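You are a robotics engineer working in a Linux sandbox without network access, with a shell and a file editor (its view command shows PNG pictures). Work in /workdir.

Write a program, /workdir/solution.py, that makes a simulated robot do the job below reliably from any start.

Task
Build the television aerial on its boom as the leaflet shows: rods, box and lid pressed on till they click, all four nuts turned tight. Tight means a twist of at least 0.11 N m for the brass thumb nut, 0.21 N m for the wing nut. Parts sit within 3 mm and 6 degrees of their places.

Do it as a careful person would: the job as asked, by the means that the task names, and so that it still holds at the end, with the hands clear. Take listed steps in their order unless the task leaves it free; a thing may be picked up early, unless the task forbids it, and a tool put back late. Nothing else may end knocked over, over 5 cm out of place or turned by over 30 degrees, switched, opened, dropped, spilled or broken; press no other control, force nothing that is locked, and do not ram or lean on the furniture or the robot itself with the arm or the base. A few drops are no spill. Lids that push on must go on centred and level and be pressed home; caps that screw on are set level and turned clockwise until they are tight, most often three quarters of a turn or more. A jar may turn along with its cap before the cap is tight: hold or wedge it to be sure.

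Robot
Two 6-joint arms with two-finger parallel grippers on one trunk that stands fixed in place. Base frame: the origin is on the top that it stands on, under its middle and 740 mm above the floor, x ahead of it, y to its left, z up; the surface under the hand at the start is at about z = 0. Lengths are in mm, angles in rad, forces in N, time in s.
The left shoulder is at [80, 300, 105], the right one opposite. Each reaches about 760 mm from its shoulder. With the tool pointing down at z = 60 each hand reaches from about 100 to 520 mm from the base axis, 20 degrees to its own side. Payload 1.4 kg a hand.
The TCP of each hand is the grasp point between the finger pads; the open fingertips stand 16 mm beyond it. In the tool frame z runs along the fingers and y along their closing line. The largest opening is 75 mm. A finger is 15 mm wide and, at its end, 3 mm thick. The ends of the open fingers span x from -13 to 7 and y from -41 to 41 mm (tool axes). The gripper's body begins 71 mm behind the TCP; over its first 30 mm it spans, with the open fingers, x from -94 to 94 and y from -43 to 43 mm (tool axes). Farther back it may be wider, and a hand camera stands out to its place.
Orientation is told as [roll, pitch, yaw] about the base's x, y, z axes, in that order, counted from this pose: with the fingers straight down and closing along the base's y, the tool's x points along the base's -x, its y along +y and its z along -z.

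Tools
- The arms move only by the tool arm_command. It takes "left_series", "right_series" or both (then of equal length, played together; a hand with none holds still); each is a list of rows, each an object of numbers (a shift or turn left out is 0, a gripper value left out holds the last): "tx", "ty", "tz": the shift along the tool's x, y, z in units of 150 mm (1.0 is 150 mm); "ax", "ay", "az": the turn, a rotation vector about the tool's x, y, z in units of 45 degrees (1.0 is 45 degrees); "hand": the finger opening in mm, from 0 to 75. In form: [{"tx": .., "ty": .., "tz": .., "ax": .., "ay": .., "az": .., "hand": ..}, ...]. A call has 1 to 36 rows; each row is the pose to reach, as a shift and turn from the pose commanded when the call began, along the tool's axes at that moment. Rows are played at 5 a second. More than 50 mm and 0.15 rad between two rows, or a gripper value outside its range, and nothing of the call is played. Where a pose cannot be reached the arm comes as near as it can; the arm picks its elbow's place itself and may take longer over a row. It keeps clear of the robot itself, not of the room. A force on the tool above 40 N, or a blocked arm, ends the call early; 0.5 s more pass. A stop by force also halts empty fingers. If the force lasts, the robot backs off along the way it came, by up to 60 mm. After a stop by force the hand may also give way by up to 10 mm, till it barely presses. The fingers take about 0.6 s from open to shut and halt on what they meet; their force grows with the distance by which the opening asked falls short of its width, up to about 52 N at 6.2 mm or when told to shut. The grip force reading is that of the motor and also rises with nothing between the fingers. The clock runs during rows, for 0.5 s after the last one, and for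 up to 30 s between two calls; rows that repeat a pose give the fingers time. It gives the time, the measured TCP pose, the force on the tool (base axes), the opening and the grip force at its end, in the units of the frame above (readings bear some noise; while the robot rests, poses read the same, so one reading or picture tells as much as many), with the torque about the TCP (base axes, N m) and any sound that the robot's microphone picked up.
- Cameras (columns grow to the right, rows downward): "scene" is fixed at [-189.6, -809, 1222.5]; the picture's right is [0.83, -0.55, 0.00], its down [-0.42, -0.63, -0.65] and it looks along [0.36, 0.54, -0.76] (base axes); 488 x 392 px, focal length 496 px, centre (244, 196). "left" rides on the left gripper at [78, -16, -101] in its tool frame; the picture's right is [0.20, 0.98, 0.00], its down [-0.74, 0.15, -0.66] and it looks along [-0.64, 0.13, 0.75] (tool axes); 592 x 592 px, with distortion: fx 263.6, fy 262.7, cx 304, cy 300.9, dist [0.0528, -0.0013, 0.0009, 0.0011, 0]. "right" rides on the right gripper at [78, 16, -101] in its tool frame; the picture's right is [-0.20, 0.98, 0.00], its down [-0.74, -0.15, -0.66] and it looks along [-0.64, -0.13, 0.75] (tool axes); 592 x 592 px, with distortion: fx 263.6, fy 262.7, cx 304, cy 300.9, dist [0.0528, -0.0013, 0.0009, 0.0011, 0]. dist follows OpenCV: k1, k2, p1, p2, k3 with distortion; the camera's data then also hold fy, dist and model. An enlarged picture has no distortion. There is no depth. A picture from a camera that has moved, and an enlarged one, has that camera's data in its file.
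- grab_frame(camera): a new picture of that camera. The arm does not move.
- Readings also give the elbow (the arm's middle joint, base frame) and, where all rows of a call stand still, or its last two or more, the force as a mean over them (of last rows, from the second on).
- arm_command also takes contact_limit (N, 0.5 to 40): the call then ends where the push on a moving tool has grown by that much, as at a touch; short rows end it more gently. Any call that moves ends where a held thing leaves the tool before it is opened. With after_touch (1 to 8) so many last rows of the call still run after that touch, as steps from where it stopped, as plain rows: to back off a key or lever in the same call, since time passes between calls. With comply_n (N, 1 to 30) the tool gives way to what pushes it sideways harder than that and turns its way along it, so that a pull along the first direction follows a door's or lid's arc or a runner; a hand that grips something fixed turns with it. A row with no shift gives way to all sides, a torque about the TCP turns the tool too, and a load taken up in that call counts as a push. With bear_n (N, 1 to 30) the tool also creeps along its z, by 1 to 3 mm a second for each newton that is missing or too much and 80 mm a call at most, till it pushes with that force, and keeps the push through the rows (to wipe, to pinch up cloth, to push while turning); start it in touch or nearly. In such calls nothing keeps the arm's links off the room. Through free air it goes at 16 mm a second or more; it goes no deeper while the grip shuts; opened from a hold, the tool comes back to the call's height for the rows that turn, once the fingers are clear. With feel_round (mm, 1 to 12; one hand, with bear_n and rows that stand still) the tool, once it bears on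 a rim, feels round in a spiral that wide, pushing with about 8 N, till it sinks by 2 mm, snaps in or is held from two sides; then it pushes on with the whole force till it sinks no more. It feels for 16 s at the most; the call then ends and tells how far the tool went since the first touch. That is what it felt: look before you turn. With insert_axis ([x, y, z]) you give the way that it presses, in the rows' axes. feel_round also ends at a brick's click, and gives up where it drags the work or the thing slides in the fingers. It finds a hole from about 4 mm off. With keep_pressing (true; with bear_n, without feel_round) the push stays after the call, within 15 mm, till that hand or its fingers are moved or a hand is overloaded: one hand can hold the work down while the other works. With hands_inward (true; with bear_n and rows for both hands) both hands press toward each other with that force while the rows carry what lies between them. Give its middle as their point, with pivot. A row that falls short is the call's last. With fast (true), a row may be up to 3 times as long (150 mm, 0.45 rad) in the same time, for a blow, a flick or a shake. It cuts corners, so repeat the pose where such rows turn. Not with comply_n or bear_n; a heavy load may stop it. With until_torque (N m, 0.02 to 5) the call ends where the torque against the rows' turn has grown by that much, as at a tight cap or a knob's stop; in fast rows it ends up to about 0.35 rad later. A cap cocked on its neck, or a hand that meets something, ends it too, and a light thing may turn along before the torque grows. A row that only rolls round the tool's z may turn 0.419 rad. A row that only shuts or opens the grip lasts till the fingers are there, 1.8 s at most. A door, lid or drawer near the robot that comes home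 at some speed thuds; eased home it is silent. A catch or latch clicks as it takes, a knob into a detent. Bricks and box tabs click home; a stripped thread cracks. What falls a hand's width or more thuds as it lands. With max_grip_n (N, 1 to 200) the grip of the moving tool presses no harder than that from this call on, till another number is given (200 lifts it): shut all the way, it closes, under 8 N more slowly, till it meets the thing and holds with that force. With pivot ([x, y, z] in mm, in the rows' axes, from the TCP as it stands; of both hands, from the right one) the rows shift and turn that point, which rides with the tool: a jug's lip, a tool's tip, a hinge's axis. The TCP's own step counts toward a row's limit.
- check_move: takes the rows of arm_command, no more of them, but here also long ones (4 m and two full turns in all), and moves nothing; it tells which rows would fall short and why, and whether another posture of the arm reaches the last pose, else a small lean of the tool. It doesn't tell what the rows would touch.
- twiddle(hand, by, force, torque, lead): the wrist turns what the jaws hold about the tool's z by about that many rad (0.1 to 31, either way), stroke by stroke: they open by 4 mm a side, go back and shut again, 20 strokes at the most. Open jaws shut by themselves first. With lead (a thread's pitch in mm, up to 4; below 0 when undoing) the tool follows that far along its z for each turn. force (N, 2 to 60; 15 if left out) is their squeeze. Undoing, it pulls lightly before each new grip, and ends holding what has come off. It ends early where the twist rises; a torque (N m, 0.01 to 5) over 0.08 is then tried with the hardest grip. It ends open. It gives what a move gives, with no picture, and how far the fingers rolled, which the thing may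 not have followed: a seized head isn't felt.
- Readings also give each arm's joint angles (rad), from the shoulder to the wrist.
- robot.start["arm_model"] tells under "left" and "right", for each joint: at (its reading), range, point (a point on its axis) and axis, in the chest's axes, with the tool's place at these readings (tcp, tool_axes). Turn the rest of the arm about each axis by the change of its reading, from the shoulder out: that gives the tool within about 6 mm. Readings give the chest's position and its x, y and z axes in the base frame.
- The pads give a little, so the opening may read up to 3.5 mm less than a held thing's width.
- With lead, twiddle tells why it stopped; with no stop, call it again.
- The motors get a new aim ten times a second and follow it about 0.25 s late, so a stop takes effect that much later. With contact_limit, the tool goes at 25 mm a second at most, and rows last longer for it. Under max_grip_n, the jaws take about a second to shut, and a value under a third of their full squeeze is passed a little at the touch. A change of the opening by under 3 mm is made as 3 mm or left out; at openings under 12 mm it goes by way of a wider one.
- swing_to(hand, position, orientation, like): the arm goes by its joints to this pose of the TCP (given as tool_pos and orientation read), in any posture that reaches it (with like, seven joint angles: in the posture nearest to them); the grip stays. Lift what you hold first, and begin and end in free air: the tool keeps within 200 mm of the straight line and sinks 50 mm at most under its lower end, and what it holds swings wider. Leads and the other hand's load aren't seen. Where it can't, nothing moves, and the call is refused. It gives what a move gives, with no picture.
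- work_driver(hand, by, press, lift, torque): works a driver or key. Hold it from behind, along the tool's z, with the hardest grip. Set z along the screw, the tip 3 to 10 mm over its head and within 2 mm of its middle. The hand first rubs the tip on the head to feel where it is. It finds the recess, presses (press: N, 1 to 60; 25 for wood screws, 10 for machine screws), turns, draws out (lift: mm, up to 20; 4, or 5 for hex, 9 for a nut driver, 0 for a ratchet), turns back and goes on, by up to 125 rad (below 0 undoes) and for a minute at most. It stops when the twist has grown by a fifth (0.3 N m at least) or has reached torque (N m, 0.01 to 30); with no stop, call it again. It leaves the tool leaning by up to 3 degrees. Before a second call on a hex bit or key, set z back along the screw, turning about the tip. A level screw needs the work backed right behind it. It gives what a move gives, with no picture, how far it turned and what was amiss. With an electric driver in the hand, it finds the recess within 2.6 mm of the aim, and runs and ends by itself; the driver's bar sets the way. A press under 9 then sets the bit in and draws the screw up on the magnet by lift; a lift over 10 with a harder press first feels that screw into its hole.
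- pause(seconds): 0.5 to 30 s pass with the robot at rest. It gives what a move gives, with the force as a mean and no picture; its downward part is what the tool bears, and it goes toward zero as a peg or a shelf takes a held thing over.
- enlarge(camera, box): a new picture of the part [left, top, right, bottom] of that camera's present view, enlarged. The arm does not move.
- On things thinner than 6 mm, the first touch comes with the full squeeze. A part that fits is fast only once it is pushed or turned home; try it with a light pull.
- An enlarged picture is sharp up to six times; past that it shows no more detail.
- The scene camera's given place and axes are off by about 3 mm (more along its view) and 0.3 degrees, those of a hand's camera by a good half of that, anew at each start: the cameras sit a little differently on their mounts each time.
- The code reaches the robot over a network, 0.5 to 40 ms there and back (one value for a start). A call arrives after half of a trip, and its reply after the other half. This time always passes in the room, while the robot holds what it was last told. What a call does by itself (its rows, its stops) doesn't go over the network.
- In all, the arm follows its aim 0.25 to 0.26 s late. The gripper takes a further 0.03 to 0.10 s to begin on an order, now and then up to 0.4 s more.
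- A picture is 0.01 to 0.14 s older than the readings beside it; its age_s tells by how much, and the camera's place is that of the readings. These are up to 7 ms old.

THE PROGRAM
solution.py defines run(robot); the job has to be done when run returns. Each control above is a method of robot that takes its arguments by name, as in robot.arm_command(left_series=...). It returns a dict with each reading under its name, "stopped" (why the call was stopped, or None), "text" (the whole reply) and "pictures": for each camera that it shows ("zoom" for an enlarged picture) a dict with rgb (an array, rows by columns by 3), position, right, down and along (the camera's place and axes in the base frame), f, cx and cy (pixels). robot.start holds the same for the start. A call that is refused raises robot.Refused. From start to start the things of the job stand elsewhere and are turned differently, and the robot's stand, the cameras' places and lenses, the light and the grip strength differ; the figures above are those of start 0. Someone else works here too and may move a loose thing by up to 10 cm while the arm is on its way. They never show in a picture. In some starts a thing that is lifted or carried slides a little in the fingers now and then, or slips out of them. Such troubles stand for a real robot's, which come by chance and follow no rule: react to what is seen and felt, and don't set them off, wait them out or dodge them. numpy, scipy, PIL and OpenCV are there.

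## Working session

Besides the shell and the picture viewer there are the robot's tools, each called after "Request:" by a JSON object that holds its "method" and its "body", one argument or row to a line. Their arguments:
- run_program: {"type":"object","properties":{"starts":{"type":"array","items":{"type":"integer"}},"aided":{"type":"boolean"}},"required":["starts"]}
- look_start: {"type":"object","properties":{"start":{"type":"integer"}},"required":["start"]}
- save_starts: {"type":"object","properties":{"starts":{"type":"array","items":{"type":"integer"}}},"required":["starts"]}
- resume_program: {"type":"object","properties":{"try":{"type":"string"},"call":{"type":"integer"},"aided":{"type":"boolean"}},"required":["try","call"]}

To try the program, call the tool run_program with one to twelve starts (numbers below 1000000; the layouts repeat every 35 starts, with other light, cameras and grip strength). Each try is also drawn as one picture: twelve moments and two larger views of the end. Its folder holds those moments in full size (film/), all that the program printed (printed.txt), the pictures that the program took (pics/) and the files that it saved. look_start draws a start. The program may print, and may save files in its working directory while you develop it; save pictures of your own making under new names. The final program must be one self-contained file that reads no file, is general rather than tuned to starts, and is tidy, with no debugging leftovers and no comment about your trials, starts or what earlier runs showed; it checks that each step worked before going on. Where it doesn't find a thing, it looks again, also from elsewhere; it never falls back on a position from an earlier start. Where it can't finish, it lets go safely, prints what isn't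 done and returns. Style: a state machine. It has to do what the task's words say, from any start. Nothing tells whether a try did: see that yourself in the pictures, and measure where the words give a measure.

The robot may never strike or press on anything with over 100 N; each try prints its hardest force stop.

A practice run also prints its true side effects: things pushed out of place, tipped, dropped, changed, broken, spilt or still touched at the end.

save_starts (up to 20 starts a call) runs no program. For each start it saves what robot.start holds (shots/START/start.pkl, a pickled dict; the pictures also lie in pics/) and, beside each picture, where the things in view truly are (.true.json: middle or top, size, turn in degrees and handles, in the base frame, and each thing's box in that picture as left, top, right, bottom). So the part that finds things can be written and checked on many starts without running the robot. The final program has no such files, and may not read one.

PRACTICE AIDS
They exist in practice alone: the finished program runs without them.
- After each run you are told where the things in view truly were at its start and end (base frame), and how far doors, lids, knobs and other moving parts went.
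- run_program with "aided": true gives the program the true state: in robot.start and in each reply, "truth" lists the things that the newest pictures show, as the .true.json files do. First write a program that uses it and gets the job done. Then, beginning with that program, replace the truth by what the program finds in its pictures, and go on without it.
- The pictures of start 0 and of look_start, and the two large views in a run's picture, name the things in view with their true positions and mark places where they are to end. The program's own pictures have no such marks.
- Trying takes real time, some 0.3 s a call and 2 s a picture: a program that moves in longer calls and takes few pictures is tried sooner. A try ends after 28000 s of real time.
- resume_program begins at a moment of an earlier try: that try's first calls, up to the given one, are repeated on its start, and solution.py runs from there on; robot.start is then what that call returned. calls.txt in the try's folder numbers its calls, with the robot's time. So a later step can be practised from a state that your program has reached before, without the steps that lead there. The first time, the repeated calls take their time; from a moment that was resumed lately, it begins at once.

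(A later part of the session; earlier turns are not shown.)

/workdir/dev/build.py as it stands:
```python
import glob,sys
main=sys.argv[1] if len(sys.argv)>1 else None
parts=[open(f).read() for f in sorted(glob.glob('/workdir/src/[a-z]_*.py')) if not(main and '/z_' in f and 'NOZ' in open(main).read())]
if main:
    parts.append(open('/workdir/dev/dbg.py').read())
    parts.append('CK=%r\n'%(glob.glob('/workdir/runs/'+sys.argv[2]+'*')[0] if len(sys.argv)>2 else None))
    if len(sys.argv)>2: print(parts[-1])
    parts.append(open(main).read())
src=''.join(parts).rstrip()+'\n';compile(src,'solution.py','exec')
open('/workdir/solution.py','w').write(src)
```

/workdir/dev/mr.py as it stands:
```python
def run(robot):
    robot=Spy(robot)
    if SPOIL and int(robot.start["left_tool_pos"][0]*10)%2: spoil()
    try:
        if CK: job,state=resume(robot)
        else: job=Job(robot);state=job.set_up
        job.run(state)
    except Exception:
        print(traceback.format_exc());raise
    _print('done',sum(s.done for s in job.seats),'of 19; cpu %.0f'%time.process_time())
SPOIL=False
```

```bash
cd /workdir && export OMP_NUM_THREADS=1 OPENBLAS_NUM_THREADS=1; python dev/build.py dev/mr.py && cat src/h_cell.py src/z_job.py
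```

```text
# ---------------------------------------------------------------------------
# The work place: both arms, what is known of the room, and where to look from
# ---------------------------------------------------------------------------

SIGHT_LINE = unit([-0.2, 0.0, 1.0])          # tool axes: the middle of what the hand leaves free of its picture


class Cell:
    """One arm works at a time, while the other is parked."""

    def __init__(self, robot):
        self.robot = robot
        self.arms = [Arm(robot, "left"), Arm(robot, "right")]
        self.boom = self.leaflet = self.active = None
        self.parts, self.surveyed = [], False
        self.looks = []                       # what has been looked at, and from where
        self.failed_holds = []                # tool poses at which a part could not be taken
        self.failed_places = []               # where a part could not be set down
        self._maps = {}

    def loose(self):
        return [part for part in self.parts if not part.held and not part.mounted]

    def missing(self, kind):
        """Of how many parts of a kind it is not known where they are."""
        return kind.count - sum(part.kind is kind for part in self.parts)

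    def doubtful(self):
        return [part for part in self.loose() if part.score < 0.6 or self.missing(part.kind) < 0]

    def forget(self, part):
        if part in self.parts:
            self.parts.remove(part)

    def mistrust(self, tools):
        """The cost of these tool poses for being near to ones that have not worked, or like them."""
        return sum(0.45 * (np.linalg.norm((tools - T)[:, :3] * (30, 30, 30, scale), axis=(1, 2)) < 20)
                   for T in self.failed_holds for scale in (1, 0.2))

    def lying_at(self, seat):
        """The loose parts that would be hard to get at once this seat is filled."""
        cover = Heights(solids_of(seat.kind.shape, seat.pose(self.boom)), 22)
        return [part for part in self.loose() if part.kind is not UNKNOWN
                and cover.above(part.core * (1, 1, 0) + circle((0, 0, 0), Z, part.kind.spread)).min() < 0]

    def neighbours(self, part):
        """The loose parts that may keep the nearer hand from this one, the likeliest first."""
        base = min((arm.base for arm in self.arms), key=lambda base: norm(base - part.core))
        lane = part.core + np.outer((0, 60, 120, 180), unit(base - part.core))
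        aside = {other: np.linalg.norm(lane - other.core, axis=1).min() for other in self.loose()}
        return sorted((other for other in aside if other.kind not in (part.kind, UNKNOWN) and aside[other] < 110), key=aside.get)

    def obstacles(self, arm, without=None, maps=Heights):
        things = [(part.kind.shape, part.pose) for part in self.parts if part is not without and not part.held]
        key = (arm.side, maps, self.surveyed, self.boom.tobytes(), b"".join(T.tobytes() for _, T in things))
        if key not in self._maps:
            if len(self._maps) > 5:
                del self._maps[next(iter(self._maps))]
            solids = [points for shape, T in things for points in solids_of(shape, T)]
            if not self.surveyed:
                solids += [carry(self.boom, slab(*WORK_AREA, 42)), carry(self.boom, slab((-30, 30), (170, 300), 88))]
            self._maps[key] = Obstacles(arm, solids + furniture(self.boom, self.leaflet), maps)
        return self._maps[key]

    def look_out(self, swing):
        """Before anything is known: raise each hand in turn, look over the table, and park it.  Finds the boom roughly."""
        self.park()
        views, fits = [], []
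        for arm in self.arms:
            arm.errors = ERROR_MEAN.copy()
            arm.anchor()
            arm.follow(joint_path(arm, [arm.q, np.r_[swing, LOOKOUT[1:]]], 36), free=True, hand=75)
            views.append(arm.look())
            places = [shift(x, y * arm.mirror, 0) for x in range(240, 400, 50) for y in range(-20, 500, 40)]
            fits.append(seek_boom(arm, views[-1], places))
            arm.follow(joint_path(arm, [arm.q, PARKED], 36), free=True)
        found = max(fits, key=lambda found: found.score)
        if found.score < 0.6:
            raise Trouble("the boom does not show")
        self.find_leaflet(found.pose[:2, 3], views)
        self.boom = shift(*found.pose[:2, 3], 0)

    def find_leaflet(self, boom, hand_views):
        """It stands behind the boom.  The scene camera is tried first, since its place is known better."""
        pictures = [reply["pictures"]["scene"] for reply in (self.robot.grab_frame(camera="scene"), self.robot.start)]
        for view in [*map(View, pictures), *hand_views]:
            place, score = scan_table(LEAFLET, view, boom[0] + (160, 340), boom[1] + (-150, 150), 6)
            if score > 0.6:
                self.leaflet = place
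                return
        raise Trouble("the leaflet does not show")

    def park(self):
        if self.active:
            self.travel(self.active, PARKED)
            self.active = None

    def travel(self, arm, goal, load=None, hand=None):
        """Take an arm through free air to a posture, with the points that it carries or with a new opening."""
        if self.active is not arm:
            self.park()
            self.active = arm
        for _ in range(3):
            arm.anchor()
            stopped = arm.follow(self.obstacles(arm).way_to(goal, max(arm.opening, hand or 0), load), free=True, hand=hand)
            if stopped:
                raise Trouble(f"the {arm.side} arm was stopped on its way: {stopped}")
            if arm.aim_known:
                return

    def viewpoints(self, arm, target, distance, rolls=(-1.6, -0.8, 0, 0.8, 1.6), leans=np.arange(-0.4, 1.0, 0.13),
                   side_leans=(-0.6, -0.3, 0, 0.3, 0.6)):
        """Postures from which the camera sees the target, each with the slant of its line of sight."""
        heading = math.atan2(*(target - arm.base)[1::-1])
        R = np.array([tool_axes(heading, *angles) for angles in itertools.product(leans, rolls, side_leans)])
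        rays = R @ SIGHT_LINE
        T = np.tile(np.eye(4), (len(R), 1, 1))
        T[:, :3, :3], T[:, :3, 3] = R, target - distance * rays - R @ arm.mount[:3, 3]
        q, margin = arm.solve(T)
        q, T, rays = q[margin > 0.05], T[margin > 0.05], rays[margin > 0.05]
        around = self.obstacles(arm)
        open_line = around.tight.above(target - np.arange(90, distance, 15)[:, None, None] * rays).min(0) > 0
        good = open_line & (around.far_clearance(q, T, 75) > 20)
        return q[good], np.arccos(-rays[good, 2])

    def face(self, target, distances):
        """Bring a camera to look at the target, from another side than before."""
        best, unlike = None, [place for seen, place in self.looks if norm(seen - target) < 60][-3:]
        for arm, distance in itertools.product(self.arms, distances):
            q, slant = self.viewpoints(arm, target, distance)
            if len(q):
                cost = slant + 0.08 * np.abs(q - arm.q).sum(1) + 0.15 * (arm is not self.active) + distance / 500
                rays = arm.pose_at(q)[:, :3, :3] @ SIGHT_LINE
                for place in unlike:
                    cost += np.maximum(0, 0.6 - np.linalg.norm(rays - unit(target - place), axis=1)) * 3
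                if best is None or cost.min() < best[0]:
                    best = cost.min(), arm, q[np.argmin(cost)]
        if best is None:
            raise NoWay("no camera can be brought to look there")
        _, arm, goal = best
        self.looks.append((target, carry(arm.pose_at(goal), arm.mount[:3, 3])))
        self.travel(arm, goal, hand=75)
        return arm

    def confirm_boom(self):
        """Its holes repeat along it, so look at an end from closer by, and try places all along its line."""
        for y in (240, -240, 160):
            arm = self.face(carry(self.boom, (0, y, 25)), (320, 370))
            found = seek_boom(arm, arm.look(), [self.boom @ shift(0, along, 0) for along in range(-160, 161, 40)])
            if found.score > 0.6:
                way = gap(self.boom, found.pose)[:2]
                self.boom = shift(*way / (1 if abs(way[1]) > 35 else 2), 0) @ self.boom
                return
        raise Trouble("the boom is not where it seemed to be")

    def calibrate(self):
        """Look at the boom from postures that differ as much as they can, until the errors are known."""
        calibration = Calibration(self.arms, self.boom)
        for arm in self.arms:
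            choices = np.vstack([self.viewpoints(arm, carry(self.boom, (0, y, 25)), distance, (-1.7, -0.8, 0, 0.8, 1.7),
                                                 np.arange(-0.3, 0.7, 0.15), (-0.4, 0, 0.4))[0]
                                 for y in (-230, -80, 80, 230) for distance in (215, 260)])
            choices = choices[np.linspace(0, len(choices) - 1, 150).astype(int)]
            found, mounted = 0, False
            for _ in range(20):
                gains = []
                for q in choices:
                    A, noise = calibration.slopes(arm, q)
                    seen = np.linalg.inv(trust(0.3, (0.05, 0.4, 0.05)))
                    gains.append(np.linalg.slogdet(np.eye(6) + A @ calibration.covariance @ A.T @ np.linalg.inv(noise + seen))[1])
                goal, choices = choices[np.argmax(gains)], np.delete(choices, np.argmax(gains), 0)
                try:
                    self.travel(arm, goal)
                except NoWay:
                    continue
                mounted = mounted or mount_camera(arm)
                found += calibration.sight(arm, arm.look())
                self.boom = calibration.boom
                if found >= 8:
                    break
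            else:
                raise Trouble(f"the {arm.side} camera does not find the boom")

    def tiles(self):
        """Middles of the squares in which the table is searched."""
        (near, far), (right, left) = WORK_AREA
        tiles = []
        for k, y in enumerate(np.linspace(left - 100, right + 100, 6)):
            for x in np.linspace(near + 110, far - 110, 4)[::(-1) ** k]:
                middle = carry(self.boom, (x, y, 0))
                behind, beside, _ = carry(inv(self.leaflet), middle)
                if behind < 0 or abs(beside) > 160:
                    tiles.append(middle)
        return tiles

    def scan(self, place, distances=(300, 360, 430), half=130):
        """Look at a square of the table, if a camera can be brought there."""
        middle = place * (1, 1, 0)
        try:
            arm = self.face(middle, distances)
        except NoWay:
            return
        self.notice(arm, arm.look(middle + slab((-half, half), (-half, half), 0), 1.0))

    def look_again(self, part):
        """Find out anew what a thing is, from close by."""
        if part in self.parts:
            part.score = part.detail = 0.0
            self.scan(part.core, (200, 250, 320, 400), 85)

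    def blockers(self, arm, without=None):
        """What may hide a thing from this arm's camera."""
        things = [(part.kind.shape, part.pose) for part in self.parts if part is not without and part.kind is not UNKNOWN
                  and (part.held or part.mounted)]
        return [(gripper(round(arm.opening)), arm.pose), (BOOM, self.boom), (STEP, self.boom)] + things

    def assembly(self, without=None):
        """The boom with the parts that are on it, as one shape; and the nuts, whose turn is not known so well."""
        parts = [part for part in self.parts if part.mounted and part is not without]
        nuts = [part for part in parts if part.kind in (WING_NUT, THUMB_NUT)]
        items = [displaced(item, (inv(self.boom) @ part.pose)[:3, 3]) for part in parts if part not in nuts
                 for item in part.kind.shape.items]
        return Shape(*BOOM.items, *items), nuts

    def hidden_pixels(self, arm, view):
        """The pixels that show the robot, the leaflet or the wall."""
        lumps = [np.r_[circle((0, 0, 0), Z, 52), circle((-20, 0, 110), Z, 52)],
                 np.r_[circle((-20, 0, 110), Z, 35), circle((-150, 0, 400), Z, 45)]]
        for each in self.arms:
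            x, y, _ = each.base
            places = np.r_[[each.base], each.chain(each.q)[1][1:4]]
            lumps += [slab((x - 42, x + 42), (y - 105, y + 105), 3)]
            lumps += [np.vstack([circle(a + (b - a) * t, axis, 48, 8) for axis in (X, Y, Z)])
                      for a, b in zip(places, places[1:]) for t in np.linspace(0, 1, 7)]
        lumps = [points for points in lumps if carry(inv(view.pose), points)[:, 2].min() > 20]
        lumps += solids_of(gripper(round(arm.opening)), arm.pose)
        lumps += solids_of(LEAFLET, self.leaflet) + [carry(self.leaflet, slab((0, 190), (-215, 215), 0))]
        wall = view.over_table(lambda P: carry(inv(self.boom), P)[..., 0]) > WALL - 5
        return cv2.dilate(view.cover(lumps), disc(view.f[0] / 55)) | wall

    def on_table(self, place, spare):
        """Whether a place lies in the work area, or no farther than this beyond its ends and clear of the neighbour."""
        (near, far), (right, left) = WORK_AREA
        x, y, _ = carry(inv(self.boom), place)
        beside_kit = y < NEIGHBOUR[1][1] + 12 and NEIGHBOUR[0][0] - 25 < x < NEIGHBOUR[0][1] + 25
        return near - 40 < x < far + min(spare, 0) and right - spare < y < left + spare and not beside_kit

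    def floor(self, place):
        """The height of what a part lies on at this place: the table or the dipole's step."""
        return 6.0 if STEP.distance(carry(inv(self.boom), [(*place[:2], 3)]))[0] < 2 else 0.0

    def notice(self, arm, view, without=None):
        """Bring what is known of the loose parts up to date with a view."""
        hidden = self.hidden_pixels(arm, view)
        room = cv2.distanceTransform(np.pad(1 - hidden, 1), cv2.DIST_L2, 3)[1:-1, 1:-1]
        blockers = self.blockers(arm)

        def detail_at(point, clear_mm):
            C = carry(inv(view.pose), point)
            u, v = np.clip(np.rint(view.pixels(C)), 0, view.size - 1).astype(int)
            detail, steep = view.f[0] / max(C[2], 1), view.pose[2, 3] - point[2] > 0.4 * norm(C)
            return detail if steep and C[2] > 40 and detail > 0.85 and room[v, u] > clear_mm * detail else 0.0

        for part in [part for part in self.loose() if part is not without]:
            detail = detail_at(part.core, 14)
            if detail and part.kind is UNKNOWN:
                self.parts.remove(part)
            elif detail > 0.5 * part.detail:
                found = fit_lying(part.kind, part.pose, view, blockers, self.floor(part.core), 3.5, askew=0.55)
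                if found.score < 0.55 and found.seen > 50 or part.score < 0.6 and detail > part.detail:
                    self.parts.remove(part)
                elif found.seen > 50 and detail > 0.8 * part.detail:
                    part.pose, part.detail = found.pose, detail
        fixed = solids_of(BOOM, self.boom) + [s for p in self.parts if p.held or p.mounted for s in solids_of(p.kind.shape, p.pose)]
        fixed, wooden = (cv2.dilate(view.cover(solids), disc(view.f[0] / 100)) for solids in (fixed, solids_of(STEP, self.boom)))
        for spot in find_spots(view, hidden | fixed, wooden):
            known = view.cover([s for part in self.parts for s in solids_of(part.kind.shape, part.pose)])
            detail = detail_at(spot.place, 12)
            if (not detail or not self.on_table(spot.place, 95) or spot.thickness > 70
                    or cv2.dilate(known, disc(4 * detail))[spot.middle[1], spot.middle[0]]):
                continue
            kinds = {kind: 1.0 if self.missing(kind) > 0 else 0.88 for kind in KINDS if kind.colour == spot.colour
                     and sum(part.kind is kind and (part.held or part.mounted) for part in self.parts) < kind.count}
            best = recognise(view, spot, kinds, blockers, self.floor(spot.place))
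            if best and best.score > 0.5:
                self.admit(best, detail)
            elif self.on_table(spot.place, -25) and not self.floor(spot.place) and spot.thickness > 11:
                self.admit(Part(UNKNOWN, shift(*spot.place[:2], 0)), detail)

    def admit(self, part, detail):
        """Add a part that has been found, in place of older entries that cannot be true as well."""
        part.detail = detail
        if part.kind is not UNKNOWN:
            for other in self.loose():
                if part.kind.shape.distance(carry(inv(part.pose), other.core)[None])[0] < 5:
                    self.parts.remove(other)
        self.parts.append(part)


# ---------------------------------------------------------------------------
# The job, as a state machine
# ---------------------------------------------------------------------------

class Job:
    """Each state is a method that returns the next state, or None at the end."""
    SETBACKS, MOVES, SEARCHES = 10, 24, 3    # allowed for one seat

    def __init__(self, robot):
        self.cell, self.seats = Hands(robot), seats()
        self.seat = self.part = self.planner = self.hold = self.load = self.fitter = self.place = None
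        self.aside = False                   # the part is only to be moved out of the way
        self.at_seat = False                 # the part has been brought over its seat
        self.setbacks = self.moves = self.searches = 0

    def run(self, state):
        while state:
            try:
                state = state()
            except (Trouble, ValueError) as trouble:    # numpy raises the latter where a fit or a choice has no solution
                print(f"{state.__name__}: {trouble}")
                self.setbacks += 1
                state = self.after_trouble(state)

    def after_trouble(self, state):
        if state == self.finish:
            return self.report if self.setbacks > self.SETBACKS + 6 else self.finish
        if self.setbacks > self.SETBACKS:
            return self.finish
        if state in (self.approach, self.pick, self.push):
            self.cell.failed_holds.append(self.hold.tool)
        if state == self.put_down and self.place is not None:
            self.cell.failed_places.append(self.place)
        if state in (self.set_up, self.calibrate):
            return self.set_up
        return state if state == self.survey else self.recover

    # Getting to know the room

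    def set_up(self):
        self.cell.look_out(swing=(0.0, 0.4, -0.4)[self.setbacks % 3])
        self.cell.confirm_boom()
        return self.calibrate

    def calibrate(self):
        self.cell.calibrate()
        return self.survey

    def survey(self):
        cell = self.cell
        for place in cell.tiles():
            cell.scan(place)
        for part in cell.doubtful()[:8]:
            cell.look_again(part)
        cell.surveyed = True
        return self.choose

    def search(self):
        """Look for the part that is wanted next: at doubtful things first, then all over the table."""
        cell, kind = self.cell, self.seat.kind
        self.searches += 1
        alike = [part for part in cell.loose() if part.kind.colour == kind.colour and self.searches > 1]
        looks = [functools.partial(cell.look_again, part) for part in cell.doubtful() + alike]
        for look in looks + [functools.partial(cell.scan, place) for place in cell.tiles()]:
            look()
            if any(part.kind is kind for part in cell.loose()):
                return self.choose
        return self.search if self.searches < self.SEARCHES else self.finish

    def look_round(self):
        """Look for a part round the place where it was last known to be."""
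        cell, part = self.cell, self.part
        cell.forget(part)
        for offset in ((0, 0, 0), (0, 0, 0), (90, 0, 0), (-90, 0, 0), (0, 100, 0), (0, -100, 0)):
            if cell.missing(part.kind) > 0:
                cell.scan(part.core + offset, (260, 320, 400))
        return self.choose

    # Bringing a part to its seat

    def choose(self):
        cell = self.cell
        waiting = [seat for seat in self.seats if not seat.done]
        self.moves += 1
        if not waiting or self.moves > self.MOVES:
            return self.finish
        self.seat, self.at_seat = waiting[0], False
        if self.seat.part:
            return self.check_seat
        fitting = [part for part in cell.loose() if part.kind is self.seat.kind]
        if not fitting:
            return self.search
        fitting.sort(key=lambda part: (part is not self.part, part.score < 0.6, norm(part.core - self.seat.pose(cell.boom)[:3, 3])))
        in_the_way = cell.lying_at(self.seat) if self.moves < self.MOVES / 2 else []
        for part in in_the_way + fitting + cell.neighbours(fitting[0])[:3] * (self.moves > 2):
            seat = next((seat for seat in waiting if seat.kind is part.kind), None)
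            if seat and self.plan(part, seat):
                self.aside = seat is not self.seat or any(other is not part for other in in_the_way)
                return self.approach
        self.part = fitting[0]
        return self.look_round

    def plan(self, part, seat):
        """Find a hold that begins a chain to the seat, or else a way to push the part.  Returns whether there is one."""
        underside = part.kind.underside(part.pose)
        part.pose = shift(0, 0, -underside * (underside < 4.5)) @ part.pose
        self.part, self.planner = part, Planner(self.cell, part, seat)
        cost, self.hold = self.planner.first_hold()
        if cost > 5.5:
            gain = 0.2 if self.hold or self.moves < 6 else -0.4
            self.hold = Pusher(self.cell, part, False).find(gain) or self.hold or Pusher(self.cell, part, True).find(gain)
        return self.hold is not None

    def approach(self):
        if self.cell.approach(self.part, self.hold):
            return self.pick if self.hold.grasp else self.push
        return self.choose if self.part in self.cell.parts else self.look_round

    def push(self):
        self.cell.push(self.part, self.hold)
        return self.look_round

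    def pick(self):
        self.load = load = self.cell.close_on(self.part, self.hold)
        load.lift(30)
        load.check(load.squared())
        if load.cocked:
            self.cell.failed_holds.append(self.hold.tool)
            return self.put_back
        self.fitter = Fitter(self.cell, load, self.seat)
        return self.fit if load.grasp.mounts and not self.aside and self.fitter.can_reach() else self.put_down

    def put_down(self):
        load = self.load
        for _ in range(3):
            self.place = self.planner.destination(load.arm, load.G, load.width, load.opening)
            if self.place is not None and self.cell.bring_over(load, self.place):
                self.cell.set_down(load, self.place)
                self.load = None
                return self.choose
            self.planner = Planner(self.cell, self.part, self.planner.seat)
        self.cell.failed_holds.append(self.hold.tool)
        return self.put_back

    def put_back(self):
        self.cell.put_back(self.load)
        self.load = None
        return self.look_round

    def fit(self):
        self.at_seat = True
        self.fitter.hover()
        if not self.fitter.can_reach():
            raise Trouble(f"the {self.part.kind.name} has slid too far in the hand")
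        self.fitter.enter()
        return {"rests": self.release, "clicks": self.press, "screws": self.screw}[self.seat.fixing]

    def press(self):
        self.seat.fixed = self.fitter.press()
        if not self.seat.fixed:
            raise Trouble(f"the {self.part.kind.name} has not clicked")
        return self.release

    def release(self):
        load, self.load = self.load, None
        self.seat.part, load.part.mounted = load.part, True
        self.cell.let_go(load, 45 * Z)
        return self.check_seat

    def screw(self):
        """Turn tight the nut that is in the hand, or the one that has been left on its stud."""
        seat, load, self.load = self.seat, self.load, None
        seat.part, self.part.held, self.part.mounted = self.part, False, True
        winder = Winder(self.cell, self.fitter.arm, seat)
        if load is None:
            winder.come_down()
        winder.run_down()
        seat.fixed, seat.part.pose = True, winder.nut
        winder.arm.grip(winder.opening)
        winder.arm.withdraw(45 * Z)
        return self.check_seat

    def check_seat(self):
        """See how the part lies on its seat, now that it has been let go."""
        cell, seat, part = self.cell, self.seat, self.part
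        place = seat.pose(cell.boom)
        found = cell.find_at_seat(cell.active, seat, part.pose) if seat.part and cell.active else None
        for _ in range(2):
            if found is None:
                found = cell.find_at_seat(cell.face(place[:3, 3], (190, 240, 300)), seat, part.pose)
        off = carry(np.eye(4) if found is None else found, seat.key) - seat.key
        on_line = found is not None and norm(off[:2]) < 3 and found[2, 2] > math.cos(8 * DEG)
        if seat.fixed or on_line and seat.fixing == "rests" and off[2] < 3:
            part.pose = place @ level(found) @ shift(*-level(found)[:3, 3]) if on_line and seat.fixing == "screws" else place
            return self.tick_off
        if found is not None:
            part.pose = place @ found
        if on_line and seat.fixing == "screws" and off[2] < seat.entry - 2:
            return self.screw
        seat.part, part.mounted = None, False
        return self.look_round if found is None else self.choose

    def tick_off(self):
        self.seat.part, self.part.mounted, self.seat.done = self.part, True, True
        self.setbacks = self.moves = self.searches = 0
        self.cell.failed_holds.clear()
        if all(seat.done for seat in self.seats if seat.kind is self.part.kind):
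            for part in self.cell.loose():
                if part.kind is self.part.kind:
                    part.kind, part.pose, part.score = UNKNOWN, shift(*part.core[:2], 0), 0.0
        return self.choose

    # Setbacks, and the end

    def recover(self):
        """Get the hand into free air, and find out where the part has got to."""
        load, arm = self.load, self.cell.active
        if load and load.part.held:
            arm.grip(0)
            load.part.pose = arm.pose @ inv(load.G)
            if not load.gone:
                return self.recover_load
            load.part.held = False
        self.load = None
        if arm:
            self.cell.back_off(arm)
        if self.part is None or self.seat.done:
            return self.choose
        near_seat = norm((self.part.core - self.seat.pose(self.cell.boom)[:3, 3])[:2]) < 45
        return self.check_seat if self.at_seat and near_seat or self.seat.part else self.look_round

    def recover_load(self):
        load = self.load
        if "snap" in load.arm.heard and self.at_seat:
            self.seat.fixed = True
            return self.release
        load.lift()
        try:
            load.check()
        except Trouble:
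            return self.put_back
        self.at_seat, self.planner = False, Planner(self.cell, self.part, self.planner.seat)
        return self.put_down if self.setbacks < self.SETBACKS - 2 else self.put_back

    def finish(self):
        cell, load, self.load = self.cell, self.load, None
        if load and load.part.held and not load.gone:
            load.lift()
            cell.put_back(load)
        if cell.active:
            cell.back_off(cell.active)
            cell.park()
        return self.report

    def report(self):
        waiting = [seat.kind.name for seat in self.seats if not seat.done]
        print("Not done: " + ", ".join(waiting) if waiting else "The aerial is built.")


def run(robot):
    job = Job(robot)
    job.run(job.set_up)
```

```bash
cd /workdir && cat src/d_arm.py src/e_room.py
```

```text
# ---------------------------------------------------------------------------
# An arm: its kinematics, the errors of its readings, and moving it in spite of friction
# ---------------------------------------------------------------------------

LINKS = np.array([(0, 0, 0), (20, 0, 105), (0, 0, 264), (-60, 0, 245), (0, 0, 74), (0, 0, 0)], float)
WRIST_TO_TCP = np.array([44.0, 0.0, 166.4])
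HAND_CORNERS = np.array([(100, 0, -104), (90, -35, -104), (-5, 50, -62), (-5, -50, -62), (0, 38, 0), (0, -38, 0),
                         (-95, 35, -75), (-95, -35, -75)])
STIFFNESS = np.array([80, 80, 80, 10, 10, 10.0])                    # N m / rad
PLAY = np.array([2.6, 0.5, 0.3, 1.0, 1.6, 0.7]) * 1e-3              # rad, between a motor and its link
JUMP = 5e-3                                                         # rad, of a joint that breaks loose
# Errors of the readings: six joint zeros (rad), the base's place (mm), and four joints' sag (rad / N m).
ERROR_MEAN = np.r_[np.zeros(9), np.array([0.04, 0.0, 0.40, 0.35]) * DEG]
ERROR_SPREAD = np.r_[np.array([0.5, 0.4, 0.4, 3, 2.5, 3]) * DEG, 2, 2, 1.5, np.array([0.025, 0.04, 0.15, 0.3]) * DEG]


class Trouble(Exception):
    """A step has not gone as planned."""


class NoWay(Trouble):
    """A move could not be planned, so nothing has moved."""


def turns_about(axis, angles):
    """Rotation matrices about the x, y or z axis (0, 1 or 2)."""
    i, j = (axis + 1) % 3, (axis + 2) % 3
    R = np.zeros(np.shape(angles) + (3, 3))
    R[..., axis, axis] = 1
    R[..., i, i] = R[..., j, j] = np.cos(angles)
    R[..., j, i] = np.sin(angles)
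    R[..., i, j] = -np.sin(angles)
    return R


class Kinematics:
    """All methods take one posture or pose, or a stack of them."""

    def __init__(self, model, chest):
        joints = [0, 1, 3, 4, 5, 6]
        self.base = np.r_[np.add(model["point"][0], chest)[:2], 0.0]
        self.mirror = math.copysign(1, self.base[1])
        self.limits = np.array(model["range"])[joints].T
        self.signs = np.array([-self.mirror, 1, 1, 1, -self.mirror, -self.mirror])
        self.home = np.array(model["at"])[joints]
        self.errors = ERROR_MEAN.copy()

    @property
    def foot_shift(self):
        """The readings are trued to the TCP's place in the home posture: the arm's foot is off by what the joint zeros do there."""
        read, true = self.chain(self.home + np.outer((0, 1), self.errors[:6]))[0][:, :3, 3]
        return self.errors[6:9] + read - true

    def chain(self, q):
        """The tool's pose as the robot reckons it, and each joint's place and axis."""
        angles = (q - np.array([0, 0, 0, 0, math.pi / 2, 0])) * self.signs
        R, p, places, axes = np.eye(3), self.base + np.zeros(q.shape[:-1] + (3,)), [], []
        for i, axis in enumerate((2, 1, 1, 1, 0, 2)):
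            p = p + R @ LINKS[i]
            R = R @ turns_about(axis, angles[..., i])
            places.append(p)
            axes.append(R[..., axis] * self.signs[i])
        T = np.zeros(q.shape[:-1] + (4, 4))
        T[..., :3, :3], T[..., :3, 3], T[..., 3, 3] = R, p + R @ WRIST_TO_TCP, 1
        return T, np.stack(places, -2), np.stack(axes, -2)

    def roll(self, q):
        """How far the hand is turned clockwise about its z."""
        return q[..., 5] * self.signs[5]

    def jacobian(self, q):
        T, places, axes = self.chain(q)
        return np.concatenate([np.cross(axes, T[..., None, :3, 3] - places), axes], -1).swapaxes(-1, -2)

    def own_clearance(self, q):
        """How far the hand and its camera are from the arm's own foot, shoulder and upper arm."""
        T, places, _ = self.chain(q)
        P = carry_all(T, HAND_CORNERS * (1, self.mirror, 1))
        foot = np.linalg.norm(np.maximum(np.abs(P - self.base) - (35, 100, 52), 0), axis=-1) - 24
        P, upper = P - places[..., 1:2, :], (places[..., 2:3, :] - places[..., 1:2, :]) / LINKS[2, 2]
        across = P - upper * np.maximum(np.sum(P * upper, -1, keepdims=True), 0)
        return np.min([foot, np.linalg.norm(P, axis=-1) - 65, np.linalg.norm(across, axis=-1) - 37], axis=(0, -1))

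    def strain(self, q, force):
        """How far beyond the posture the joints have to aim for the tool to push with this force (N)."""
        return np.sum(self.jacobian(q)[..., :3, :] * np.asarray(force)[..., None], -2) / 1000 / STIFFNESS

    def weight_torques(self, q):
        """Torques (N m) of the arm's own weight on its four middle joints."""
        T, places, axes = self.chain(q)
        ends = np.concatenate([places[..., 2:, :], T[..., None, :3, 3]], -2)
        middles, masses = (places[..., 1:, :] + ends) / 2, np.array([1.2, 1.0, 0.4, 0.4, 0.7])
        moments = [np.einsum("k,...kj->...j", masses[i:], middles[..., i:, :] - places[..., i + 1, None, :])
                   for i in range(4)]
        return np.sum(np.cross(np.stack(moments, -2), -9.81e-3 * Z) * axes[..., 1:5, :], -1)

    def bend(self, q):
        """True joint angles less the read ones."""
        bend = self.errors[:6] + np.zeros_like(q)
        bend[..., 1:5] += self.errors[9:] * self.weight_torques(q)
        return bend

    def pose_at(self, q):
        """The tool's true pose at these readings."""
        T = self.chain(q + self.bend(q))[0]
        T[..., :3, 3] += self.foot_shift
        return T

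    def error_slopes(self, q):
        """The tool's nudge for a unit of each error."""
        J = self.jacobian(q + self.bend(q))
        at_home = np.eye(6, 3) @ self.jacobian(self.home + self.errors[:6])[:3]
        return np.c_[J - at_home, np.eye(6, 3), J[:, 1:5] * self.weight_torques(q)]

    def solve(self, T):
        """The readings at which the tool truly has this pose, and their margin to the joints' ends (rad)."""
        R = T[..., :3, :3]
        x, y, z = np.moveaxis(T[..., :3, 3] - R @ WRIST_TO_TCP - self.base - self.foot_shift, -1, 0)
        azimuth = np.arctan2(y, x)
        R = turns_about(2, -azimuth) @ R
        pitch = np.arctan2(R[..., 0, 2], R[..., 2, 2]) % (2 * math.pi)
        out = np.hypot(x, y) - LINKS[4, 2] * np.sin(pitch) - LINKS[1, 0]
        up = z - LINKS[4, 2] * np.cos(pitch) - LINKS[1, 2]
        upper, fore = norm(LINKS[2]), norm(LINKS[3])
        stretch = (out ** 2 + up ** 2 - upper ** 2 - fore ** 2) / (2 * upper * fore)
        fold = np.arccos(np.clip(stretch, -1, 1))
        shoulder = np.arctan2(out, up) - np.arctan2(fore * np.sin(fold), upper + fore * np.cos(fold))
        elbow = fold - math.atan2(LINKS[3, 0], LINKS[3, 2])
        q = np.stack([azimuth, shoulder, elbow, pitch - shoulder - elbow, -np.arcsin(np.clip(R[..., 1, 2], -1, 1)),
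                      np.arctan2(R[..., 1, 0], R[..., 1, 1])], -1) * self.signs
        q[..., 4] += math.pi / 2
        q -= self.bend(q - self.bend(q))
        margin = np.minimum(q - self.limits[0], self.limits[1] - q).min(-1)
        return q, np.minimum(margin, np.minimum(1.5 * (0.985 - stretch), shoulder + 0.75))


def line_between(A, B, step_mm=30.0, step_rad=0.1):
    """Poses along the straight way from A to B, without A."""
    d = gap(A, B)
    n = max(1, math.ceil(max(norm(d[:3]) / step_mm, norm(d[3:]) / step_rad)))
    return np.array([nudge(A, d * k / n) for k in range(1, n + 1)])


class Arm(Kinematics):
    """The motors stop short of their aim by their friction, so each row leads its goal by that much."""

    def __init__(self, robot, side):
        super().__init__(robot.start["arm_model"][side], robot.start["chest position"])
        self.robot, self.side = robot, side
        self.mount = CAMERA[side]
        self.friction = np.array([4.5, 13, 11, 12, 11, 9]) * 1e-3
        self.droop = np.zeros(6)
        self.slack = np.zeros(6)              # on which side of its play each link is, -1 to 1
        self.motors, self.heard = None, ""
        self.trail = collections.deque(maxlen=20)   # the postures in which the last moves began, the latest first
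        self.note(robot.start)
        self.aim, self.aim_known = self.motors.copy(), False
        self.hand = self.opening

    def note(self, reply):
        """Take over the readings of a reply."""
        motors = np.array(reply[self.side + "_joint angles"])[[0, 1, 3, 4, 5, 6]]
        if self.motors is not None:
            self.slack = np.clip(self.slack + (motors - self.motors) / PLAY, -1, 1)
        self.motors, self.q = motors, motors - PLAY * self.slack
        self.pose = self.pose_at(self.q)
        self.opening = reply[self.side + "_finger_gap"]
        self.force = np.array(reply.get(self.side + "_mean force", reply[self.side + "_contact_force"]))
        self.reply = reply

    def call(self, tool, **arguments):
        try:
            reply = getattr(self.robot, tool)(**arguments)
        except self.robot.Refused as refusal:
            raise Trouble(f"{tool} was refused: {refusal}") from refusal
        self.heard += str(reply.get("heard") or "")
        if self.side + "_joint angles" in reply:
            self.note(reply)
        return reply

    def send(self, aims, hand=None, **options):
        """Play these joint aims as rows.  Returns why the robot stopped early, or None."""
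        for first in range(0, len(aims), 36):
            chunk = np.array(aims[first:first + 36])
            rows = []
            for T in inv(self.chain(self.aim)[0]) @ self.chain(chunk)[0]:
                numbers = np.r_[T[:3, 3] / 150, rotvec(T[:3, :3]) / (45 * DEG)]
                rows.append(dict(zip(("tx", "ty", "tz", "ax", "ay", "az"), numbers.tolist())))
            if hand is not None:
                rows[0]["hand"] = self.hand = float(hand)
            reply = self.call("arm_command", **{self.side + "_series": rows}, **options)
            stopped = reply["stopped"] or next((key for key in reply if "out of reach" in key), None)
            self.aim = chunk[-1]
            if stopped:
                self.aim, self.aim_known = self.motors.copy(), False
                return stopped
        return None

    def anchor(self):
        """Give the robot an absolute aim where the arm is now, since the errors of rows add up.  It ends any push."""
        aim = np.clip(self.motors - self.droop, self.limits[0] + 0.02, self.limits[1] - 0.02)
        T = self.chain(aim)[0]
        with contextlib.suppress(Trouble):
            reply = self.call("swing_to", hand=self.side, position=T[:3, 3].tolist(), like=np.insert(aim, 2, 0).tolist(),
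                              orientation=Rotation.from_matrix(T[:3, :3] @ DOWN).as_euler("xyz").tolist())
            self.aim, self.aim_known = aim, not reply["stopped"]

    def follow(self, path, push=(0, 0, 0), free=False, **options):
        """Go through these postures.  push gives a force (N) to bear with, for all rows or for each."""
        path = np.atleast_2d(path)
        loads = self.strain(path, push)
        held, way, aims = self.q.copy(), np.zeros(6), []
        for q, load in zip(path, loads):
            moves = np.abs(q - held) > 2e-3
            way[moves], held[moves] = np.sign(q - held)[moves], q[moves]
            aims.append(held + way * (self.friction + PLAY) + load - self.droop)
        rest = aims[-1] - way * self.friction
        before, rows = self.aim, []
        for aim in aims + [aims[-1], rest]:
            aim = np.clip(aim, self.limits[0] + 0.003, self.limits[1] - 0.003)
            distance, angle = apart(*self.chain(np.array([before, aim]))[0])
            n = 1 + int(max(distance / 44, angle / 0.13))
            rows += [before + (aim - before) * k / n for k in range(1, n + 1)]
            before = aim
        self.trail.appendleft(self.q)
        stopped = self.send(rows, **options)
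        if free and self.aim_known:
            miss = self.q - path[-1]
            if np.abs(miss).max() > 0.035:
                self.aim_known = False
            else:
                far = np.abs(path[-1] - (path[-3] if len(path) > 2 else self.trail[0])) > 0.01
                self.friction = np.clip(self.friction - 0.15 * far * way * miss, 0.002, 0.04)
                self.droop += 0.15 * far * miss
        return stopped

    def glide(self, T, step_mm=30.0, step_rad=0.1, **options):
        """Take the tool to a pose along a straight line."""
        path, margin = self.solve(line_between(self.pose, T, step_mm, step_rad))
        if margin.min() < -0.03:
            raise NoWay("a pose is out of reach")
        return self.follow(path, **options)

    def withdraw(self, way):
        """Take the hand away by a shift.  Where the arm cannot go straight on, the shoulder gains the height."""
        path, margin = self.solve(line_between(self.pose, pose(way) @ self.pose, 12))
        path = [self.q, *path[np.cumprod(margin > -0.01) > 0]]
        short = self.pose[2, 3] + way[2] - self.pose_at(path[-1])[2, 3]
        if short > 2:
            path += list(path[-1] + np.outer((0.5, 1), np.eye(6)[1] * short / self.jacobian(path[-1])[2, 1]))
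        return self.follow(path[1:] or path)

    def inch(self, steps):
        """Turn single joints by a little.  They stick and then jump, so each is led more and more until it has gone."""
        way = np.sign(steps) * (np.abs(steps) > JUMP / 2)
        goal = self.q + steps
        for lead in (0.5, 0.7, 0.9, 1.1, 1.3, 1.6, 2.0, None):
            going = (way * (goal - self.q) > JUMP / 2) & (lead is not None)
            aim = np.where(going, goal + way * (PLAY + (lead or 0) * self.friction), self.motors) - self.droop
            stopped = way.any() and self.send([np.where(way != 0, aim, self.aim)])
            if stopped or not going.any():
                return stopped

    def settle(self, T, within=1.2):
        """Correct what is left between the TCP and a place close by: by the wrist, and by one more joint for the depth."""
        for _ in range(3):
            miss, J = gap(self.pose, T)[:3], self.jacobian(self.q)[:3]
            deep = max((1, 2), key=lambda joint: abs(J[:, joint] @ self.pose[:3, 2]))
            joints = [3, 4] + [deep] * bool(abs(miss @ self.pose[:3, 2]) > max(within, 0.4 * self.height_doubt))
            steps = np.zeros(6)
            steps[joints] = np.clip(np.linalg.lstsq(J[:, joints], miss, rcond=None)[0], -0.04, 0.04)
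            if norm(miss) < within or np.abs(steps).max() < JUMP / 2 or self.inch(steps):
                return

    def feel_round(self):
        """Bear down on a rim, and let the robot seek the way in along a spiral."""
        self.send([self.aim] * 3, bear_n=5, feel_round=3, insert_axis=(-self.chain(self.aim)[0][2, :3]).tolist())
        self.anchor()

    def press(self, T):
        """Bear down at this pose harder and harder, until something snaps home.  Returns whether it has."""
        q = self.solve(T)[0]
        for force in range(9, 40, 3):
            if self.follow([q, q], push=-force * Z) or "snap" in self.heard:
                break
        self.follow([q, q], push=np.outer((force / 2 * self.aim_known, 0), -Z))
        return "snap" in self.heard

    def grip(self, opening, **options):
        """Open or shut the fingers, and give them time to get there."""
        self.send([self.aim] * 4, hand=opening, **options)

    def look(self, points=None, border=1.15):
        """A picture of the hand's camera; enlarged round these points, if any are given."""
        box_px = None if points is None else self.frame_round(points, border)
        if box_px is None:
            view = View(self.call("grab_frame", camera=self.side)["pictures"][self.side])
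        else:
            view = View(self.call("enlarge", camera=self.side, box=box_px)["pictures"]["zoom"])
        view.pose = self.pose @ self.mount
        view.height_doubt = self.height_doubt
        return view

    @property
    def height_doubt(self):
        """By how much the hand's height may be misjudged: the farther the arm is stretched, the more."""
        return max(1.3, (norm((self.pose[:3, 3] - self.base)[:2]) - 280) / 75)

    def frame_round(self, points, border):
        """The square part of the picture that holds these points, or None if that is most of it."""
        uv = self.lens.pixels(carry(inv(self.pose @ self.mount), points))
        low, high = np.clip(uv.min(0), 0, self.lens.size), np.clip(uv.max(0), 0, self.lens.size)
        side = max(border * (high - low).max(), self.lens.size[0] / 6)
        if side > 0.75 * self.lens.size[0]:
            return None
        corner = np.clip((low + high - side) / 2, 0, self.lens.size - side)
        return [int(v) for v in (*corner, *(corner + side))]

    def lens(self):
        return View(self.robot.start["pictures"][self.side])


# ---------------------------------------------------------------------------
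# Obstacles, as maps of heights, and ways between them
# ---------------------------------------------------------------------------

WORK_AREA = ((-265, 435), (-535, 580))       # the table's free part, in the boom's frame
NEIGHBOUR = ((-80, 215), (-1500, -538))      # where other people's kit lies next to it
WALL = 452                                   # how far behind the boom it stands
PARKED = np.array([-1.55, -0.1, 1.35, 1.2, math.pi / 2, 0.0])
LOOKOUT = np.array([0.0, -0.4, 1.6, 1.48, math.pi / 2, 0.0])


class Heights:
    """The height of the obstacles over each square millimetre, with each widened by a margin."""
    CORNER, SIZE = np.array([-300, -1200]), (1300, 2400)

    def __init__(self, solids, margin):
        self.cells = np.zeros(self.SIZE, np.int16)
        for points in sorted(solids, key=lambda p: p[:, 2].max()):
            rim = cv2.convexHull(np.rint((points[:, :2] - self.CORNER)[:, ::-1] * 8).astype(np.int32))
            top = math.ceil(points[:, 2].max() - 0.3)
            cv2.fillConvexPoly(self.cells, rim, top, shift=3)
            cv2.polylines(self.cells, [rim], True, top, round(2 * margin), shift=3)

    def above(self, P):
        """How far each point lies above the obstacles."""
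        i, j = ((P[..., k] + (0.5 - self.CORNER[k])).astype(int) for k in (0, 1))
        return P[..., 2] - self.cells.take(i * self.SIZE[1] + j, mode="clip")

    def clearance(self, points, poses):
        """The least height of the points above the obstacles, at each of the poses."""
        return self.above(carry_all(poses, points)).min(-1)


class Hollows(Heights):
    """The same, but with room under what hangs free above the table."""
    CEILING = 1000

    def __init__(self, solids, margin):
        super().__init__([points for points in solids if not 25 < points[:, 2].min() < 60], margin)
        roofs = [points for points in solids if 25 < points[:, 2].min() < 60]
        self.tops, self.bottoms = Heights(roofs, margin), Heights([self.mirrored(points) for points in roofs], margin)

    def mirrored(self, P):
        return P * (1, 1, -1) + self.CEILING * Z

    def above(self, P):
        return np.minimum(super().above(P), np.maximum(self.tops.above(P), self.bottoms.above(self.mirrored(P)) - 3))


def solids_of(shape, T):
    return [carry(T, piece.points) for piece in shape.pieces]


def slab(xs, ys, top):
    return np.array([(x, y, top) for x in xs for y in ys], float)


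def furniture(boom, leaflet):
    """What stands round the work: the cradle, the leaflet, the wall, and other people's kits."""
    room = [slab((WALL, 700), (-1500, 1500), 900), slab(*NEIGHBOUR, 70),
            *[slab(xs, (y, 2 * y), top) for xs, top in (((-300, 190), 170), ((190, WALL), 300)) for y in (-730, 745)]]
    stand = [slab((x, 190), (-217, 217), (x + 14) * 265 / 142) for x in range(-4, 140, 10)]
    return ([carry(boom, points) for points in room] + [carry(leaflet, points) for points in stand]
            + solids_of(BOOM, boom) + solids_of(STEP, boom))


class Obstacles:
    """What one arm has to keep clear of while the other is parked."""

    def __init__(self, arm, solids, maps=Heights):
        self.arm = arm
        x, y, _ = arm.base
        solids = solids + [circle((x, y, 150), Z, 48), circle((x, -y, 450), Z, 70),
                           slab((x - 70, x + 80), (-y, -y * 2.5), 550), circle((0, 0, 300), Z, 58), slab((-300, 0), (-70, 70), 600),
                           slab((x - 40, x + 40), (y - 102, y + 102), 8), slab((x - 40, x + 40), (-y - 102, -y + 102), 8)]
        self.tight, self.loose = maps(solids, 1.5), maps(solids, 9)

    def room(self, P):
        """How far the points lie above the obstacles, at the least; 0 if one of them is close beside an obstacle."""
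        return np.minimum(self.tight.above(P).min(-1), np.maximum(self.loose.above(P).min(-1), 0))

    def bulk_clearance(self, q, T, opening):
        """Of the hand's body, the wrist and the forearm."""
        places = self.arm.chain(q)[1]
        round_it = np.array([(0, 0, -40), (35, 0, -20), (-35, 0, -20), (0, 40, -20), (0, -40, -20)])
        links = [places[..., 3:4, :] * (1 - t) + places[..., 2:3, :] * t + round_it for t in (0, 0.3, 0.6)]
        points = np.concatenate(links + [carry_all(T, hand_points(round(opening))[1])], -2)
        return np.minimum(self.room(points), self.arm.own_clearance(q))

    def far_clearance(self, q, T, opening, load=None):
        """Of the whole hand, and of the points that it carries."""
        points = hand_points(round(opening))[0][::3]
        points = points if load is None else np.r_[points, load]
        return np.minimum(self.room(carry_all(T, points)), self.bulk_clearance(q, T, opening))

    def routes(self, start, goal):
        """Corner postures of the ways to try: leaning the arm back more and more, then by a detour."""
        def raised(q, lean):
            return np.r_[q[0], max(q[1] - lean, min(q[1], -0.45)), q[2:]]

        leans = sorted(itertools.product((0, 0.12, 0.3, 0.55), repeat=2), key=sum)
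        for a, b in leans:
            yield [start, raised(start, a), raised(goal, b), goal]
        dice = np.random.default_rng(0)
        for k in range(150):
            a, b = leans[k % len(leans)]
            first, last = raised(start, a), raised(goal, b)
            middle = np.r_[0.0, PARKED[1:]] if k % 3 else (first + last) / 2
            vias = [np.where(dice.random(6) < 0.5, q, middle + dice.normal(0, 0.002 * k, 6)) for q in (first, last)]
            yield [start, first, *np.clip(vias, self.arm.limits[0] + 0.05, self.arm.limits[1] - 0.05), last, goal]

    def best_route(self, ends, opening, load):
        """The corners of a way between two postures that is clear of everything, or None."""
        arm, best = self.arm, (10, None)
        needed = np.clip(self.far_clearance(ends, arm.pose_at(ends), opening, load) - 2, 0, 15)
        for corners in self.routes(*ends):
            path = joint_path(arm, corners, 10)
            gone = 10.0 * np.arange(len(path))
            wanted = np.minimum(np.minimum(needed[0] + 0.2 * gone, needed[1] + 0.2 * gone[::-1]), 15)
            clear = self.far_clearance(path, arm.pose_at(path), opening, load)
            short = (wanted - clear + 20 * (clear < 0))[1:].max(initial=0)
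            best = min(best, (short, corners), key=lambda item: item[0])
            if short <= 0:
                break
        return best[1]

    def way_to(self, goal, opening, load=None):
        """Postures that lead to the goal.  Out of a tight spot, they first go back to where the arm has just been."""
        arm = self.arm
        been = [q for q in arm.trail if 10 < apart(arm.pose_at(q), arm.pose)[0] < 90 and np.abs(q - arm.q).max() < 0.6
                and self.far_clearance(q, arm.pose_at(q), opening, load) > 5]
        for start in [arm.q] + been[:1]:
            corners = self.best_route(np.array([start, goal]), opening, load)
            if corners:
                return joint_path(arm, [arm.q] + corners, 36)
        raise NoWay("there is no clear way")


def joint_path(kinematics, corners, step_mm):
    """Postures between the corners, so close that no point of the hand moves much more than a step."""
    path = []
    for a, b in zip(corners, corners[1:]):
        T = kinematics.chain(np.linspace(a, b, 5))[0]
        moves = np.array([apart(A, B) for A, B in zip(T, T[1:])]).max(0) * 4
        path += list(np.linspace(a, b, 1 + math.ceil(max(moves[0], 330 * moves[1]) / step_mm))[1:])
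    return np.array(path or [corners[-1]])


def tool_axes(heading, lean=0.0, roll=0.0, side_lean=0.0):
    """The tool pointing down, rolled about itself, then leaned outward along the heading."""
    return rot(Z * heading) @ rot(-Y * lean) @ rot(X * side_lean) @ rot(Z * roll) @ DOWN
```

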